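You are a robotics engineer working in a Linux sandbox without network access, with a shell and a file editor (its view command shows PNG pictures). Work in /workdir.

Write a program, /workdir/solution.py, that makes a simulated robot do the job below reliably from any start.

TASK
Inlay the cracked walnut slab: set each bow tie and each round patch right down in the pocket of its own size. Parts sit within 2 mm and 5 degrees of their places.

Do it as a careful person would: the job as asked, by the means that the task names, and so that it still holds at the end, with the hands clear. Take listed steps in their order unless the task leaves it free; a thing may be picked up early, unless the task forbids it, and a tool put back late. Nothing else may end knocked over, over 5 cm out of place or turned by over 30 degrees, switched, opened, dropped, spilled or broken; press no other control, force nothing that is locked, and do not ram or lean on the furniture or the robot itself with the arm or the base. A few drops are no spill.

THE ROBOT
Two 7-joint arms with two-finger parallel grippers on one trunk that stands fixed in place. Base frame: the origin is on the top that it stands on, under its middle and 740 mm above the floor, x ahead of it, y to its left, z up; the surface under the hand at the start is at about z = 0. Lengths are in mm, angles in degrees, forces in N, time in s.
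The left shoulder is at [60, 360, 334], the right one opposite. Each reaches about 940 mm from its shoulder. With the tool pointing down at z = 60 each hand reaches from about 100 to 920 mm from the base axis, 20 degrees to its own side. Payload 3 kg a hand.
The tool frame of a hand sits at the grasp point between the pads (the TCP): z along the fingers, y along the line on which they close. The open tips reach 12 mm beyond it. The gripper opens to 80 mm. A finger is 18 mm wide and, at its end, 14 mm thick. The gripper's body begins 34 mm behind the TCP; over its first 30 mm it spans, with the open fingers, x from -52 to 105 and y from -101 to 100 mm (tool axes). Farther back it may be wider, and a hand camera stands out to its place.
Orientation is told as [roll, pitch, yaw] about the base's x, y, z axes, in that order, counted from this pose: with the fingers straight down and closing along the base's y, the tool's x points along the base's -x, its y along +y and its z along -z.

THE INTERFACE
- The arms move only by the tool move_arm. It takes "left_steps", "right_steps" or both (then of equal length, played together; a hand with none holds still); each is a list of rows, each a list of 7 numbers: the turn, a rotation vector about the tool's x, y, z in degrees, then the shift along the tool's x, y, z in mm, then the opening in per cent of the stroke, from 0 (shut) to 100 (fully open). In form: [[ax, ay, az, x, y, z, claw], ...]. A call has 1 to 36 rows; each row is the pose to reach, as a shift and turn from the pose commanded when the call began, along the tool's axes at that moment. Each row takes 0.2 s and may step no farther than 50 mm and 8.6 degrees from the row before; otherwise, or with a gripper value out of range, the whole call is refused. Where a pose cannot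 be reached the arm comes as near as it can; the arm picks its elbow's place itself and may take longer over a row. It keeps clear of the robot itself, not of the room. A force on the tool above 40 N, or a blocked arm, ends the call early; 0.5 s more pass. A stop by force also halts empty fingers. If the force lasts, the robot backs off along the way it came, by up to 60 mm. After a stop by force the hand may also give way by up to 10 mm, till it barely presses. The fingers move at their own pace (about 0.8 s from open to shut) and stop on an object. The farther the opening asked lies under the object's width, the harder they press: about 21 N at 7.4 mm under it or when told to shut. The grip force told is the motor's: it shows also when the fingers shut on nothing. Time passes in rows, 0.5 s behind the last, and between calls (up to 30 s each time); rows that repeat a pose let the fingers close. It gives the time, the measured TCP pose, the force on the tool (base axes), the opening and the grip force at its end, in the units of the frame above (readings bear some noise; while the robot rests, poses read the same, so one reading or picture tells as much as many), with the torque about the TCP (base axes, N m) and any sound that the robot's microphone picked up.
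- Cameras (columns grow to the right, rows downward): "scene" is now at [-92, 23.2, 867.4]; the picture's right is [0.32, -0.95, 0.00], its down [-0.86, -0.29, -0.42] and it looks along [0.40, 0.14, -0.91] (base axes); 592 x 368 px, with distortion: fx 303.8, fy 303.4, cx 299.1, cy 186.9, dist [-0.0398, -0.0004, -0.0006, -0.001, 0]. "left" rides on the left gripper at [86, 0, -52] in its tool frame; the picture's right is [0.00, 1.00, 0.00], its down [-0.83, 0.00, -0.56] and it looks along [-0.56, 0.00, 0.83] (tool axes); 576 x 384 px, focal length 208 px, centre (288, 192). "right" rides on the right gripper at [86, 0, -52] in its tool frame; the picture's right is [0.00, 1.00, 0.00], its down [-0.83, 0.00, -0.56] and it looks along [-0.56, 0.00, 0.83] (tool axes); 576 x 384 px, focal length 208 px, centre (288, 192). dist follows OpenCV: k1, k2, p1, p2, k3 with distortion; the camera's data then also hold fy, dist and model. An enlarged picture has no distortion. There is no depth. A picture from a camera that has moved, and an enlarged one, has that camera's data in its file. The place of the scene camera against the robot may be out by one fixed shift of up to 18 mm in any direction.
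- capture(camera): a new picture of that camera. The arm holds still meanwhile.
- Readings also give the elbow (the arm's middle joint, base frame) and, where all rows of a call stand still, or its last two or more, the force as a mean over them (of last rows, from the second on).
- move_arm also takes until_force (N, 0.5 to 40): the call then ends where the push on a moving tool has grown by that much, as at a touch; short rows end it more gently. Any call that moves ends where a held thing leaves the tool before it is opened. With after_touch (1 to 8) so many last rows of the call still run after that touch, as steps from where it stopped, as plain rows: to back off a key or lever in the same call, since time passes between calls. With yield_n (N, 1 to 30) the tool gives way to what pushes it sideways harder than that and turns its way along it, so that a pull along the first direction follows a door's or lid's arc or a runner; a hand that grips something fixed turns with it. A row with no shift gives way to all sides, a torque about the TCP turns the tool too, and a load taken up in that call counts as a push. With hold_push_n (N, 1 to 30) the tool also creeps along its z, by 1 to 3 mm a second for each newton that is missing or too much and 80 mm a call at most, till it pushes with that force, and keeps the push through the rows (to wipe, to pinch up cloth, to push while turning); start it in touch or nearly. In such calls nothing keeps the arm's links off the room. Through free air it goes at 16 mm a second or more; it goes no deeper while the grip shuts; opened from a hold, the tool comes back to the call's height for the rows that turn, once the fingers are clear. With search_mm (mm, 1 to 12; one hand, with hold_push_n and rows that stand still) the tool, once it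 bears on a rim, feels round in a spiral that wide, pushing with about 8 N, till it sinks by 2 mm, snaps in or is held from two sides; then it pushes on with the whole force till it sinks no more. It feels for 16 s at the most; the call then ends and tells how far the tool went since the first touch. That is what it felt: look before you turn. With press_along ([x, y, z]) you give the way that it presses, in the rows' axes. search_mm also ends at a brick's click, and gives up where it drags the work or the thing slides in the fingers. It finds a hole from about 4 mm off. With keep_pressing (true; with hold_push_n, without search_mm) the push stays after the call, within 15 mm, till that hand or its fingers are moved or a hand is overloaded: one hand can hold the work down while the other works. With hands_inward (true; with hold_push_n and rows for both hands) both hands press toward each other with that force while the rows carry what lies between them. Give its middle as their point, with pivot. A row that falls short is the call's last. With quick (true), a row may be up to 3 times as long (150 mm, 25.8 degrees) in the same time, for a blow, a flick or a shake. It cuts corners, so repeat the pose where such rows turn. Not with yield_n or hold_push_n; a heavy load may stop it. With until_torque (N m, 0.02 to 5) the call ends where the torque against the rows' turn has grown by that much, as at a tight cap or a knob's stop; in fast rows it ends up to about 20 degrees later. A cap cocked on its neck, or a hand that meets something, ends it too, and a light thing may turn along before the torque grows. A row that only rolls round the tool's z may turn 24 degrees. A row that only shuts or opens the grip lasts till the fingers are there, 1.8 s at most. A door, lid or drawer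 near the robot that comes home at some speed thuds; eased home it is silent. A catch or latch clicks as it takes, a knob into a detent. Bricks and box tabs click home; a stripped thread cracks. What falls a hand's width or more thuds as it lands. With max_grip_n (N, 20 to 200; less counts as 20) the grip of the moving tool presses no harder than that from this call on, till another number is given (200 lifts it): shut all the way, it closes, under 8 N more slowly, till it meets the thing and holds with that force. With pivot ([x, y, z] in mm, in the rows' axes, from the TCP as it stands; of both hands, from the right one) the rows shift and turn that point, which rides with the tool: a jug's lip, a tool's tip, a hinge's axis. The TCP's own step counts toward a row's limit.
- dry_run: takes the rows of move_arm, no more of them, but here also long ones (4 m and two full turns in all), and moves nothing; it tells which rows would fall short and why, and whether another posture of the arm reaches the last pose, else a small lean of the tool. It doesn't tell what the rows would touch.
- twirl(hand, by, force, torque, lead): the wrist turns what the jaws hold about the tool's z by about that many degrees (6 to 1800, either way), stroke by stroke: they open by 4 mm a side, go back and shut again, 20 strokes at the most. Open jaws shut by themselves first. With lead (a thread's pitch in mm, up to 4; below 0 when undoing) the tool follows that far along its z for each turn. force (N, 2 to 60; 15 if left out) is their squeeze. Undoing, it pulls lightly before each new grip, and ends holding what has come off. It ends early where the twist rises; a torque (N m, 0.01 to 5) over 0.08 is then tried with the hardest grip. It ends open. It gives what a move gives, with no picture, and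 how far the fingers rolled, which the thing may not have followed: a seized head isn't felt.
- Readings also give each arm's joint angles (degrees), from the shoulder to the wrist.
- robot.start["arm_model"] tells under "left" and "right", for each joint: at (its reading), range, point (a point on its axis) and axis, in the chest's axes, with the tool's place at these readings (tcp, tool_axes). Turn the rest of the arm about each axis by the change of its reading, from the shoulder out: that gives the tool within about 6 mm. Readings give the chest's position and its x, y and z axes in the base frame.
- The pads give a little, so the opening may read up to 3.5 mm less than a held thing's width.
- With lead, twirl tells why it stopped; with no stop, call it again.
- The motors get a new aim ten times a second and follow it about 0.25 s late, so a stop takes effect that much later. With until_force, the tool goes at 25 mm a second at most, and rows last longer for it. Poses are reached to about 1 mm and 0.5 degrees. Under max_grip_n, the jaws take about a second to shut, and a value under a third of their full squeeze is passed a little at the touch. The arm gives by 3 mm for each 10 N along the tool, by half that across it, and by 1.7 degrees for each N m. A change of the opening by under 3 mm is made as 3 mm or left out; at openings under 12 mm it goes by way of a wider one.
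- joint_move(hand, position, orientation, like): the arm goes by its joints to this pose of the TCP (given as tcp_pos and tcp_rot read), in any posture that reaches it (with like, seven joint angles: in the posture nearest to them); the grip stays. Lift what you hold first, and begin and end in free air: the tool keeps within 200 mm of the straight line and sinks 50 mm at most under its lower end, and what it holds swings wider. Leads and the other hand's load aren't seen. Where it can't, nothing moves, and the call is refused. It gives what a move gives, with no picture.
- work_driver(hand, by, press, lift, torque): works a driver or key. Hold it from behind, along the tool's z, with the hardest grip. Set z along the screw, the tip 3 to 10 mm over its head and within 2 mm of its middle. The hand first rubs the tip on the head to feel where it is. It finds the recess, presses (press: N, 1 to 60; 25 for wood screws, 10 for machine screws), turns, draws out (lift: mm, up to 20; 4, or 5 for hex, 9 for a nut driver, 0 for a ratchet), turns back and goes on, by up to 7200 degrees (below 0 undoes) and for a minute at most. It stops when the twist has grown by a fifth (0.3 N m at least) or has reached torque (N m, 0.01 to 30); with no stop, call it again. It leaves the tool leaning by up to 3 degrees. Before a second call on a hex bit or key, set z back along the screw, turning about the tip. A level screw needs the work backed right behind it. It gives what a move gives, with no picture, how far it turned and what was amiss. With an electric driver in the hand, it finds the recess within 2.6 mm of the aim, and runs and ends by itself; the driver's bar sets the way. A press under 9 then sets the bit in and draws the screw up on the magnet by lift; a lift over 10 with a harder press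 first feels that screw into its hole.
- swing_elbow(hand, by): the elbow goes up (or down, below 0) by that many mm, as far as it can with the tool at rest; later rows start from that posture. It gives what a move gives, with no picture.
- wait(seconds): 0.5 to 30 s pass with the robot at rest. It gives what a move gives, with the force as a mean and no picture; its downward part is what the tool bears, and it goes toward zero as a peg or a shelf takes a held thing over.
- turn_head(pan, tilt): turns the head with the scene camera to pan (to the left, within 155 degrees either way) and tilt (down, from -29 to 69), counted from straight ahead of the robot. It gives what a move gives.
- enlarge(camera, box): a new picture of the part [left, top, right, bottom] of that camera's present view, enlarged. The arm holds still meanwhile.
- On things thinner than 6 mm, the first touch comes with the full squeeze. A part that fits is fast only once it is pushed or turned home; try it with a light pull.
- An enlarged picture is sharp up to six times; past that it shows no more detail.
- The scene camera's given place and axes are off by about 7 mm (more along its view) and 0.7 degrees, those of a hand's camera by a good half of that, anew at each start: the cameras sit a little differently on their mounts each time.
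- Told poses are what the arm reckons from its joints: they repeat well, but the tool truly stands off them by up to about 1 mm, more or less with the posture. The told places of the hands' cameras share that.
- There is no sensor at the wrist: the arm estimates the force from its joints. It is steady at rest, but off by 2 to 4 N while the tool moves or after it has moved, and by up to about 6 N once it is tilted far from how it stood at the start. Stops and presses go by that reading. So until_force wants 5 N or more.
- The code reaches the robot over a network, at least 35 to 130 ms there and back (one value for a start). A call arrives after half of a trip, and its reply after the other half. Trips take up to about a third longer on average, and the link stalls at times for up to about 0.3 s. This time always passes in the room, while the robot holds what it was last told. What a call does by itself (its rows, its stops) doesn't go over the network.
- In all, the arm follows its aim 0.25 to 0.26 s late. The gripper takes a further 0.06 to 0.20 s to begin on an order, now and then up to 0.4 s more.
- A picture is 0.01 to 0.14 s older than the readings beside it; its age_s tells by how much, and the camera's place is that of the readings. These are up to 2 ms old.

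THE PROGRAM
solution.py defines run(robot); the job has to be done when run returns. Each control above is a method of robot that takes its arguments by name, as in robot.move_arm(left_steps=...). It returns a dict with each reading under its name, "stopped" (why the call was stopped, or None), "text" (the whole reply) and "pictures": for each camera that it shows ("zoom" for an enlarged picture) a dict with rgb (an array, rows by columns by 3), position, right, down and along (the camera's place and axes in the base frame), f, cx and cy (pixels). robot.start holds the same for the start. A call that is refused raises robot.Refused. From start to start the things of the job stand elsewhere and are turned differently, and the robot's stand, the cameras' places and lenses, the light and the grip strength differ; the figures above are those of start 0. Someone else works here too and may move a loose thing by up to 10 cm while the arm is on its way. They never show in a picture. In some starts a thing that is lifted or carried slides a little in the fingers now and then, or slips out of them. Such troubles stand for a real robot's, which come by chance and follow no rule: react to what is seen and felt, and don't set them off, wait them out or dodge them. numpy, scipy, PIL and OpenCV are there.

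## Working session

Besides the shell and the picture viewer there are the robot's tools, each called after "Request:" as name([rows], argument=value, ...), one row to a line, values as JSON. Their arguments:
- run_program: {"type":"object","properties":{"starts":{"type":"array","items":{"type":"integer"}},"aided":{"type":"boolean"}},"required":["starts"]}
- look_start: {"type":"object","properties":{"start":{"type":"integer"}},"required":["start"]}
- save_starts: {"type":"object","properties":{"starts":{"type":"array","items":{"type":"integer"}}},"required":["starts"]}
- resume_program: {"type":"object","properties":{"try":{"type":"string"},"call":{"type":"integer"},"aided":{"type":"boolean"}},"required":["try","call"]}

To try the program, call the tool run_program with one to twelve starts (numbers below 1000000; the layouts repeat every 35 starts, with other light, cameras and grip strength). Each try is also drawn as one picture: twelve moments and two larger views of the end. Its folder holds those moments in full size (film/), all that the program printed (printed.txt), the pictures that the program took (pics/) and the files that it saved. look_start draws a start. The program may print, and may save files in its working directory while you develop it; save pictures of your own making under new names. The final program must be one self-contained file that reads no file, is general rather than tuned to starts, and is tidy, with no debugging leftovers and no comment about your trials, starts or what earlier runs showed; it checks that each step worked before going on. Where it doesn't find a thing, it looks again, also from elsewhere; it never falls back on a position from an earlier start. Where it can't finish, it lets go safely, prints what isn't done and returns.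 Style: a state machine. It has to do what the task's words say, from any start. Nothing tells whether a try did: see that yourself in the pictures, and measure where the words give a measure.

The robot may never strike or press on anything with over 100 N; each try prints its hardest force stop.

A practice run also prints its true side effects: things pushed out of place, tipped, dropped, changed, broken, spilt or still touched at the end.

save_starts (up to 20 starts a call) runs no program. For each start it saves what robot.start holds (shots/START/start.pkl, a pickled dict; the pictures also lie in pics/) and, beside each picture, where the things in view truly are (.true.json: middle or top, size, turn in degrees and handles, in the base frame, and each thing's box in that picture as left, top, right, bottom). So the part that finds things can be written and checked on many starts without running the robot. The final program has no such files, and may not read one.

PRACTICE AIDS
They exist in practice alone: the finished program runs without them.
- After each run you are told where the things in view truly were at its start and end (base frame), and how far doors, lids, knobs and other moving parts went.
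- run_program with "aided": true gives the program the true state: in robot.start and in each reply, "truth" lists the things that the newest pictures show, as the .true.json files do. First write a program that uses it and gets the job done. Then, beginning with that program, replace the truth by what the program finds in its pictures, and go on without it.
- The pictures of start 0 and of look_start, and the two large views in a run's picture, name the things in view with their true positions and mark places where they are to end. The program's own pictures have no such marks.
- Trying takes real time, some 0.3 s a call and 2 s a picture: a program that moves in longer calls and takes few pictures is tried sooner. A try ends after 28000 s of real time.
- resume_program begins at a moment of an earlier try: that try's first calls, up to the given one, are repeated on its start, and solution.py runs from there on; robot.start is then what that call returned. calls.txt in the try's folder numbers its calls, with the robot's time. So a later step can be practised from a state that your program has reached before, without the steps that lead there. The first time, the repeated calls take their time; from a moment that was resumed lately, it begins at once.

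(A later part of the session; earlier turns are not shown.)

View /workdir/runs/013_start4/film.png

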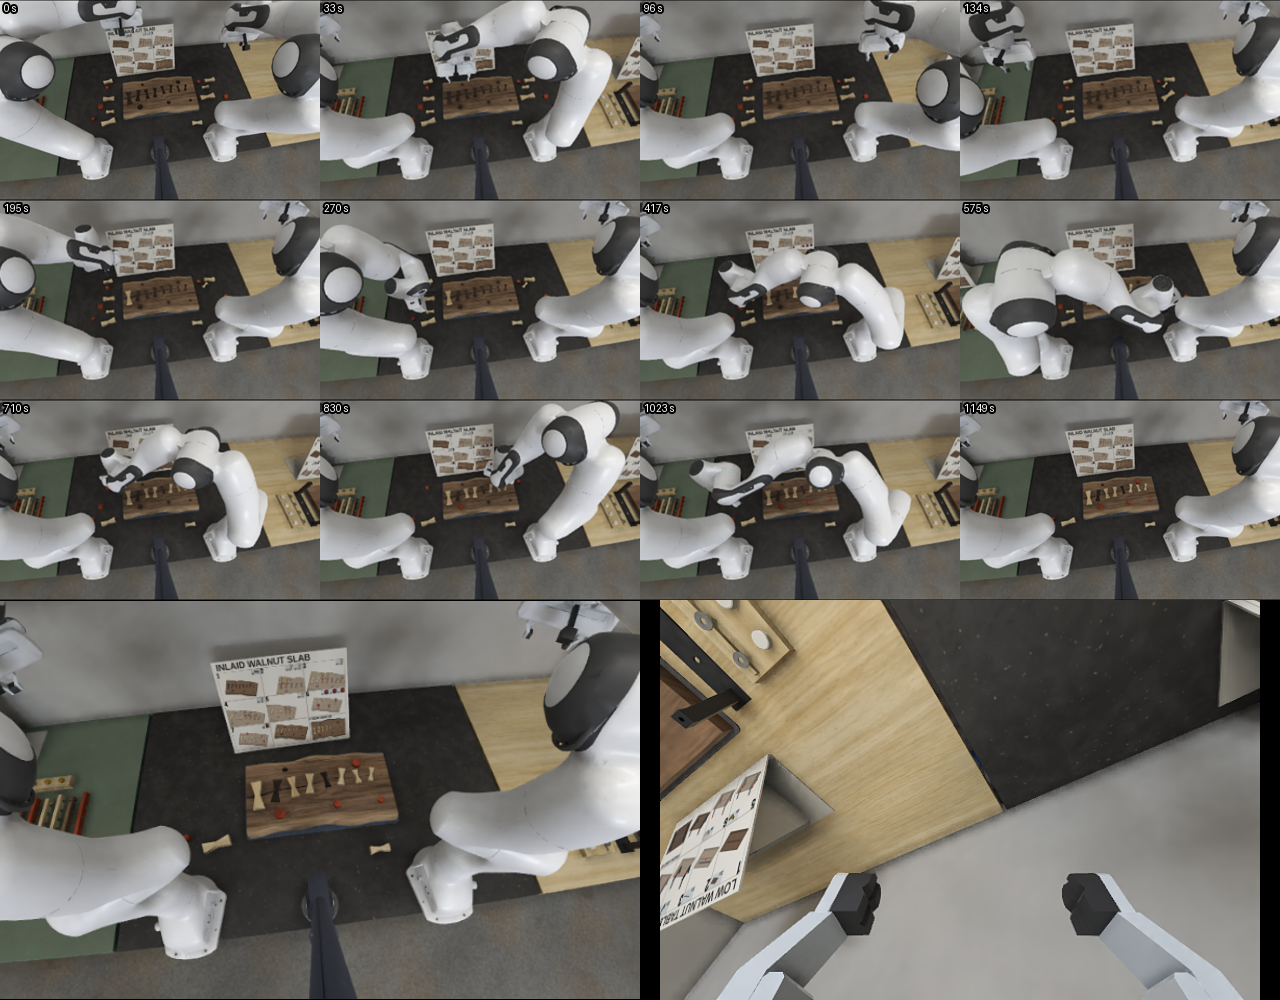

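```bash
cd /workdir; cut -c1-210 runs/013_start4/log.txt | sed -n 1,150p
```

```text
== RISE 
#1 t0.8 move_ l  [588.4, 111.0, 369.9] [0.0, -0.1, -0.1] F [-0.5, 1.0, -1.8] w 80.0 q [22, 5, 4, 107, 0, 68, 25] 
#2 t1.9 move_ r  [480.7, -469.2, 369.9] [0.0, -0.1, -0.1] F [1.9, 3.2, 0.7] w 80.0 q [-15, -21, 1, 135, 0, 66, -15] 
#3 t3.9 joint l  [615.0, 295.3, 391.8] [0.2, -0.2, 10.0] F [-1.7, 1.3, -1.3] w 80.0 q [12, 0, -5, 110, 0, 70, 17] 
#4 t5.5 joint l  [578.9, 472.5, 412.1] [0.3, 0.0, 19.8] F [-0.1, 1.1, -1.8] w 80.0 q [-12, -6, 0, 113, 0, 72, 8] 
#5 t7.5 joint l  [489.9, 620.0, 430.6] [-0.2, 0.0, 29.8] F [-1.0, 0.8, -2.1] w 80.0 q [-30, -11, -1, 116, 0, 75, -1] 
#6 t8.9 joint r  [489.6, -620.9, 429.6] [0.1, 0.1, -30.1] F [1.6, 3.1, -0.9] w 80.0 q [-31, -11, 0, 116, 0, 75, -1] 
== FIND_SLAB 
#7 t10.5 joint l  [490.4, 380.9, 385.5] [-2.2, 12.2, 14.8] F [-0.4, 0.2, -2.7] w 80.0 q [-5, -15, 1, 125, 4, 82, 9] 
#8 t12.1 joint l  [379.9, 199.8, 350.2] [0.2, 25.0, 0.2] F [-0.8, 2.5, -2.5] w 80.0 q [20, -19, 2, 134, 9, 89, 19] 
#9 capture left pic0
#10 t14.6 joint l  [490.8, 381.0, 385.6] [-2.3, 12.4, 14.6] F [-1.1, -0.3, -2.7] w 80.0 q [-4, -15, 0, 125, 4, 82, 9] 
#11 t16.3 joint l  [489.4, 619.5, 429.7] [0.0, 0.1, 30.0] F [-1.5, 0.1, -1.6] w 80.0 q [-30, -11, -1, 116, 0, 75, -1] 
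#12 t18.0 joint r  [490.6, -381.0, 385.5] [2.3, 12.4, -14.6] F [1.2, 2.0, -1.9] w 80.0 q [-6, -15, 1, 125, 5, 82, 9] 
#13 t19.6 joint r  [379.6, -199.5, 349.9] [-0.3, 24.9, 0.1] F [-0.3, 1.2, 0.1] w 80.0 q [20, -19, 2, 134, 9, 89, 19] 
#14 capture right pic1
  slab [363.2, -40.3, 19.5, 90.4] cast [array([0.04, 0.07]), array([0.04, 0.04])]
== MAP_POCKETS 
#15 t21.3 joint r  [402.6, -39.9, 334.8] [-0.2, 22.2, -0.2] F [1.3, 2.2, -0.8] w 80.0 q [26, -3, 12, 120, 14, 82, 33] 
#16 enlarge right pic2
  pockets [(96, [352.0, 166.6, 39.0, 3.6]), (84, [364.1, 106.2, 39.0, -8.3]), (72, [372.0, -6.6, 39.0, -5.2]), (72, [367.4, 48.8, 39.0, 6.7]), (60, [386.3, -115.1, 39.0, -12.1]), (60, [385.1, -61.8, 39.0, 9.8])
== CALIBRATE 
#17 t23.3 joint r  [403.1, -40.3, 334.9] [-0.1, 22.2, -0.2] F [2.1, 2.1, 0.6] w 80.0 q [26, -3, 12, 120, 14, 82, 33] 
#18 enlarge right pic3
#19 t24.7 joint r  [374.2, -90.1, 199.4] [0.2, 30.2, 0.2] F [1.7, 1.3, 1.3] w 80.0 q [7, 3, 27, 134, 16, 69, 25] 
#20 enlarge right pic4
#21 t27.1 joint r  [346.5, -17.7, 202.6] [0.3, 22.0, -64.8] F [1.0, 1.0, -1.6] w 80.0 q [49, -7, -2, 150, 38, 34, 80] 
#22 enlarge right pic5
#23 t28.8 joint r  [302.6, -9.7, 198.6] [0.1, 5.2, 0.2] F [1.7, 1.1, 0.0] w 80.0 q [51, -7, 3, 148, 7, 42, 49] 
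#24 enlarge right pic6
#25 t31.2 joint r  [346.4, -2.4, 202.6] [0.1, 22.0, 65.1] F [1.9, 1.9, -0.2] w 80.0 q [49, 7, 4, 128, -5, 67, -9] 
#26 enlarge right pic7
#27 t33.2 joint r  [374.3, 69.8, 200.3] [-0.2, 30.2, -0.1] F [1.5, 0.5, -0.6] w 80.0 q [48, 18, -2, 113, 23, 72, 35] 
#28 enlarge right pic8
  calib [13, 5, 8, 8, 8, 5] misfit 0.032 [-5.56 -0.23  8.93 -0.42  0.14 -0.19]
  calib [14, 6, 9, 8, 9, 5] misfit 0.027 [-5.52 -0.22  8.91 -0.42  0.13 -0.18]
#29 t44.1 joint r  [375.2, 69.2, 279.9] [-0.1, 30.1, 0.1] F [0.1, 2.4, 0.1] w 80.0 q [48, 12, -1, 109, 22, 81, 38] 
#30 t45.6 joint r  [476.9, -147.3, 353.4] [5.5, 14.0, 0.8] F [-0.3, 2.4, -0.3] w 80.0 q [25, -8, -2, 123, 10, 76, 20] 
#31 t47.2 joint r  [460.1, -360.4, 399.7] [0.2, -0.1, -0.1] F [1.0, 0.3, -0.9] w 80.0 q [2, -28, -2, 137, -1, 71, 1] 
#32 t48.6 joint r  [494.6, -482.1, 418.9] [-0.2, 0.2, -15.1] F [2.0, 1.4, 0.0] w 80.0 q [-14, -19, -2, 126, -1, 73, 0] 
#33 t50.0 joint r  [489.9, -620.7, 429.5] [0.4, 0.0, -30.1] F [2.1, 1.0, -1.4] w 80.0 q [-31, -11, 0, 116, 0, 74, -1] 
#34 t52.4 joint l  [568.8, 399.6, 398.1] [-3.8, 6.7, 19.9] F [-0.5, 0.6, -3.4] w 80.0 q [-4, -5, -2, 114, 5, 77, 12] 
#35 t54.0 joint l  [538.3, 160.1, 365.9] [-3.9, 14.6, 9.3] F [0.1, 2.3, -2.3] w 80.0 q [9, 0, 10, 112, 10, 79, 26] 
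#36 t56.8 joint l  [402.2, -40.9, 334.8] [0.0, 21.9, -0.2] F [-1.6, 0.0, -2.1] w 80.0 q [50, 6, -6, 109, 16, 82, 39] 
#37 enlarge left pic9
#38 t58.2 joint l  [374.1, -70.1, 200.4] [0.2, 30.1, 0.2] F [-1.0, 1.1, -0.9] w 80.0 q [50, 18, -3, 113, 23, 72, 35] 
#39 enlarge left pic10
#40 t60.2 joint l  [346.8, 2.8, 203.3] [-0.1, 22.2, -65.3] F [-0.9, 0.0, -2.2] w 80.0 q [51, 7, 2, 127, -5, 68, -9] 
#41 enlarge left pic11
#42 t62.5 joint l  [303.2, 10.0, 198.5] [0.0, 4.9, 0.2] F [0.2, 1.1, -2.6] w 80.0 q [51, -7, 4, 148, 7, 42, 49] 
#43 enlarge left pic12
#44 t64.3 joint l  [346.9, 18.1, 203.5] [-0.2, 22.0, 65.3] F [-0.6, -0.5, -3.9] w 80.0 q [46, -7, 0, 150, 38, 34, 80] 
#45 enlarge left pic13
#46 t66.6 joint l  [374.3, 90.0, 201.0] [0.1, 30.1, -0.1] F [-1.5, 0.6, -2.6] w 80.0 q [56, 3, -22, 134, 18, 70, 23] 
#47 enlarge left pic14
  calib [13, 6, 9, 8, 11, 6] misfit 0.048 [ 1.93 -1.82 -4.29  0.1  -0.   -0.15]
  calib [13, 6, 9, 8, 11, 6] misfit 0.049 [ 1.94 -1.81 -4.3   0.1  -0.   -0.15]
  pockets [(96, [353.7, 155.6, 39.0, 3.6]), (84, [365.9, 96.7, 39.0, -8.3]), (72, [373.7, -13.5, 39.0, -5.2]), (72, [369.1, 40.6, 39.0, 6.7]), (60, [388.1, -119.6, 39.0, -12.1]), (60, [386.8, -67.5, 39.0, 9.8])
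  cpu 19.8
== SURVEY 
#48 t77.8 joint l  [374.1, 90.7, 280.8] [0.2, 30.0, 0.2] F [-1.6, 0.5, -2.7] w 80.0 q [64, -5, -30, 130, 14, 80, 29] 
#49 t79.4 joint l  [460.9, -42.1, 339.4] [0.1, 12.1, 0.0] F [-0.1, 2.0, -1.8] w 80.0 q [50, 8, -8, 105, 10, 76, 39] 
#50 enlarge left pic15
#51 capture left pic16
#52 t81.3 joint l  [349.7, -42.0, 340.5] [-0.2, 29.9, -0.3] F [-1.8, -0.5, -2.5] w 80.0 q [30, 3, 16, 113, 20, 86, 41] 
#53 enlarge left pic17
#54 t83.5 joint l  [451.3, 145.3, 339.8] [-1.3, 19.1, 0.4] F [-0.5, 0.7, -1.2] w 80.0 q [19, -8, 6, 124, 10, 81, 22] 
#55 t84.9 joint l  [460.3, 338.8, 340.1] [-0.2, 12.0, 0.0] F [-1.2, 0.0, -2.1] w 80.0 q [4, -19, -1, 135, 0, 75, 3] 
#56 enlarge left pic18
#57 t87.0 joint l  [350.2, 338.2, 340.8] [0.1, 29.9, 0.0] F [-1.3, -0.3, -2.1] w 80.0 q [4, -26, -1, 141, 1, 94, 3] 
#58 enlarge left pic19
#59 t89.2 joint l  [447.8, 454.7, 380.7] [-0.4, 15.1, 14.8] F [-0.8, 0.9, -3.1] w 80.0 q [-12, -18, -2, 129, 0, 85, 1] 
#60 t91.3 joint l  [490.0, 619.4, 429.8] [0.1, 0.1, 30.0] F [-0.9, -0.5, -1.2] w 80.0 q [-30, -11, -1, 116, 0, 75, -1] 
#61 t93.0 joint r  [460.3, -421.9, 340.2] [0.0, 11.8, 0.0] F [1.9, 2.8, -0.3] w 80.0 q [-6, -18, -2, 135, -2, 75, -7] 
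#62 enlarge right pic20
#63 t95.6 joint r  [349.8, -422.3, 339.8] [0.1, 30.0, 0.0] F [0.9, 0.1, 0.1] w 80.0 q [-11, -25, 2, 141, -4, 94, -9] 
#64 enlarge right pic21
  parts 13 [(96, [313.7, -355.0, 10.4, -84.3]), (84, [217.4, 292.2, 10.5, -75.2]), (72, [440.6, -404.9, 10.5, -83.3]), (72, [379.0, 294.0, 10.5, 86.3]), (60, [516.1, 303.0, 10.5, -76.5]), (60, [147.6, -246.5, 1
  cpu 4.5
== CHOOSE 
  way left [313.7, -355.0, 23.4, 95.7] tilt 0 cost 23 w 19.36 35.36 taker None
== APPROACH ('tie', 96)
#65 t98.1 joint r  [434.4, -505.2, 379.6] [-0.7, 15.0, -15.0] F [-0.4, 1.4, 0.6] w 80.0 q [-21, -18, 0, 129, -2, 84, -5] 
#66 t99.3 joint r  [489.8, -620.5, 429.7] [0.1, 0.1, -30.0] F [0.3, 0.5, -0.6] w 80.0 q [-30, -11, -1, 116, 0, 75, -1] 
#67 t101.7 joint l  [494.0, 481.5, 418.3] [0.2, -0.1, 15.3] F [-0.9, 0.4, -1.3] w 80.0 q [-14, -20, -2, 127, -1, 73, 0] 
#68 t102.9 joint l  [460.2, 360.3, 400.2] [0.1, -0.2, 0.1] F [-0.7, 1.0, -2.2] w 80.0 q [2, -29, -2, 137, -1, 71, 1] 
#69 t104.4 joint l  [553.6, 203.3, 377.9] [1.1, -0.1, -20.9] F [0.3, 0.9, -1.4] w 80.0 q [17, -7, 1, 120, -1, 67, -2] 
#70 t106.0 joint l  [571.5, -2.6, 308.7] [1.2, 0.3, -42.5] F [-1.3, 0.5, -1.6] w 80.0 q [36, 15, 0, 103, -1, 63, -6] 
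#71 t107.5 joint l  [488.5, -208.1, 201.3] [0.8, 0.5, -63.6] F [-0.6, 1.4, -1.9] w 80.0 q [51, 36, 2, 85, -3, 59, -9] 
#72 t109.7 joint l  [314.6, -354.6, 65.7] [0.2, -0.1, -84.2] F [-2.3, 1.6, -3.0] w 80.0 q [68, 58, 3, 68, -3, 54, -12] 
#73 t111.8 move_ l  [313.7, -355.3, 65.3] [0.2, 0.0, -84.2] F [-2.0, 1.7, -3.3] w 35.2 q [69, 58, 3, 68, -3, 54, -12] 
#74 enlarge left pic22
  fit fit_part [ 311.4 -356.7   10.7] -84.0 seen 1.0 agree 0.76 scale 1.005
== PICK ('tie', 96)
#75 t113.3 move_ l {'until_force': 10} [311.7, -356.6, 49.4] [-0.4, 0.1, -84.2] F [-0.9, 1.8, -2.1] w 35.2 q [68, 60, 3, 67, -3, 54, -12] 
#76 t115.0 move_ l {'until_force': 10} [311.3, -356.9, 24.1] [0.1, 0.0, -84.2] F [-1.4, 0.3, -2.4] w 35.2 q [69, 63, 3, 65, -3, 52, -12] 
#77 t116.4 move_ l  [311.2, -356.8, 23.6] [0.1, 0.0, -84.2] F [-1.3, 0.4, -2.3] w 18.6 q [69, 63, 3, 65, -3, 52, -12] 
#78 t117.7 move_ l  [311.2, -355.6, 64.8] [0.1, 0.0, -83.7] F [-1.1, 1.6, -3.7] w 18.6 q [69, 58, 3, 68, -4, 54, -11] 
#79 enlarge left pic23
  fit measure_in_hand [ 310.3 -355.3   52.8] -84.0 seen 0.65 agree 0.83 scale 1.0
  inhand [ 0.4 -0.9 12. ] [-0.     0.003 -1.   ]
== CARRY ('tie', 96)
#80 t119.3 joint l  [363.2, -304.9, 74.4] [0.4, 0.0, -72.7] F [-1.4, 1.7, -1.0] w 0.0 q [65, 51, 1, 80, -2, 49, -6] ['stopped (left hand): the held thing left the tool; the commanded pose is now the measured on
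#81 t120.5 wait r {'seconds': 0.6} [489.8, -619.7, 430.3] [0.0, -0.1, -29.9] F [1.4, 0.9, -1.3] w 80.0 q [-30, -11, -1, 116, 0, 74, -1] 
== RECOVER ('tie', 96)
96 mm bow tie: slipped out of the fingers
  parts 12 [(84, [217.4, 292.2, 10.5, -75.2]), (72, [440.6, -404.9, 10.5, -83.3]), (72, [379.0, 294.0, 10.5, 86.3]), (60, [516.1, 303.0, 10.5, -76.5]), (60, [147.6, -246.5, 10.5, 87.3]), (48, [388.0, -359.8, 10
== CHOOSE ('tie', 96)
== SURVEY ('tie', 96)
#82 t122.2 joint l  [482.2, -142.9, 224.8] [-1.8, 5.6, -35.7] F [-1.6, 0.6, -2.0] w 0.0 q [47, 28, 2, 95, 2, 62, 13] 
#83 t123.8 joint l  [500.9, 48.2, 340.1] [-0.3, 11.8, 0.1] F [-0.9, 0.0, -2.4] w 0.0 q [31, 4, 2, 111, 7, 75, 31] 
#84 t125.6 move_ l  [500.0, 48.4, 339.9] [-0.2, 11.8, 0.0] F [-0.3, -0.3, -2.0] w 80.0 q [31, 4, 2, 111, 7, 75, 31] 
#85 enlarge left pic24
#86 t127.6 joint l  [389.8, 48.2, 339.6] [0.2, 29.8, 0.3] F [-0.5, 0.0, -1.2] w 80.0 q [12, -2, 24, 118, 18, 89, 31] 
#87 enlarge left pic25
#88 t130.3 joint l  [487.4, 229.5, 335.8] [-1.7, 19.7, 0.5] F [-2.6, -0.6, -1.8] w 80.0 q [0, -6, 13, 123, 8, 82, 12] 
#89 t131.6 joint l  [500.4, 429.4, 338.5] [-0.4, 12.2, 0.1] F [-1.8, -0.2, -1.1] w 80.0 q [-5, -10, -3, 127, -2, 75, -7] 
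#90 enlarge left pic26
#91 t134.4 joint l  [390.9, 427.9, 340.0] [0.1, 30.0, 0.0] F [-2.8, 2.0, -3.0] w 80.0 q [-13, -18, 4, 134, -4, 93, -9] 
#92 enlarge left pic27
#93 t136.5 joint l  [490.1, 620.0, 429.9] [0.0, 0.3, 30.1] F [-1.2, 0.6, -1.9] w 80.0 q [-30, -10, -1, 116, 0, 75, -1] 
#94 t138.6 joint r  [520.2, -474.2, 383.7] [0.3, 6.0, -15.0] F [4.7, -0.2, -0.2] w 80.0 q [-14, -11, 0, 122, 0, 75, 1] 
#95 t139.9 joint r  [500.2, -331.9, 340.1] [-0.3, 12.1, 0.2] F [1.3, 2.2, 0.3] w 80.0 q [2, -11, 1, 128, 1, 75, 3] 
#96 enlarge right pic28
#97 t143.2 joint r  [389.6, -332.1, 339.7] [-0.2, 29.9, 0.0] F [1.6, 0.5, 1.6] w 80.0 q [2, -19, 1, 135, 2, 94, 3] 
#98 enlarge right pic29
  parts 13 [(96, [320.3, -361.0, 10.5, -61.1]), (84, [217.4, 292.6, 10.5, -75.3]), (72, [446.0, -405.3, 10.5, 85.9]), (72, [379.2, 293.9, 10.5, 86.3]), (60, [516.5, 302.7, 10.5, -76.6]), (60, [147.6, -246.7, 10
  cpu 4.2
== CHOOSE ('tie', 96)
  way left [320.3, -361.0, 23.5, 118.9] tilt 0 cost 20 w 19.36 35.36 taker None
== APPROACH ('tie', 96)
#99 t145.7 joint r  [468.4, -456.1, 377.9] [0.6, 15.2, -14.9] F [1.4, 0.7, -1.7] w 80.0 q [-13, -14, 0, 126, 1, 84, 1] 
#100 t147.8 joint r  [490.5, -619.6, 429.9] [0.1, -0.1, -29.9] F [0.1, 2.8, 0.1] w 80.0 q [-31, -11, 0, 116, 0, 74, -1] 
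#101 t150.2 joint l  [494.2, 481.9, 419.5] [0.0, 0.1, 15.2] F [-1.0, 1.2, -1.2] w 80.0 q [-14, -20, -2, 126, -1, 73, 0] 
#102 t151.5 joint l  [460.2, 360.4, 399.6] [0.4, 0.0, -0.1] F [-1.9, 1.4, -1.7] w 80.0 q [2, -28, -2, 137, -1, 71, 1] 
#103 t152.9 joint l  [556.9, 203.1, 379.6] [0.8, 0.1, -15.0] F [-0.2, 1.6, -1.9] w 80.0 q [17, -6, 1, 119, -1, 68, 3] 
#104 t154.5 joint l  [577.7, -5.1, 311.0] [0.9, 0.0, -30.5] F [-0.5, 1.4, -1.6] w 80.0 q [35, 16, 0, 101, -1, 64, 5] 
#105 t156.1 joint l  [496.1, -212.3, 202.7] [0.5, -0.1, -45.9] F [-1.6, 1.7, -2.7] w 80.0 q [52, 38, 0, 83, -1, 60, 7] 
#106 t158.3 joint l  [321.2, -360.3, 65.4] [0.1, 0.0, -61.2] F [-0.5, 2.8, -2.3] w 80.0 q [70, 60, 0, 65, 0, 56, 9] 
#107 t160.5 move_ l  [319.8, -361.2, 65.4] [0.1, 0.0, -61.2] F [0.0, 2.5, -1.9] w 35.6 q [70, 60, 0, 64, 0, 56, 9] 
#108 enlarge left pic30
  fit fit_part [ 318.4 -362.2   10.8] -61.2 seen 1.0 agree 0.72 scale 1.005
== PICK ('tie', 96)
#109 t162.0 move_ l {'until_force': 10} [318.7, -362.0, 49.4] [0.1, 0.0, -61.2] F [-0.7, 0.3, -1.2] w 35.6 q [70, 62, 0, 63, -1, 55, 9] 
#110 t163.7 move_ l {'until_force': 10} [318.8, -362.1, 23.9] [0.1, 0.0, -61.2] F [-1.0, 0.7, -1.3] w 35.6 q [70, 65, 0, 61, -1, 54, 9] 
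#111 t165.1 move_ l  [318.8, -362.0, 23.8] [0.1, 0.0, -61.2] F [-1.1, 0.7, -1.2] w 18.6 q [70, 65, 0, 62, -1, 54, 9] 
#112 t166.3 move_ l  [317.9, -361.9, 64.5] [-0.3, 0.1, -61.2] F [0.4, 0.9, -2.8] w 18.6 q [70, 60, 1, 64, -1, 56, 9] 
#113 enlarge left pic31
  fit measure_in_hand [ 316.7 -362.    52.5] -61.5 seen 0.65 agree 0.82 scale 1.0
  inhand [ 0.5 -1.1 12. ] [-0.001  0.001 -1.   ]
```

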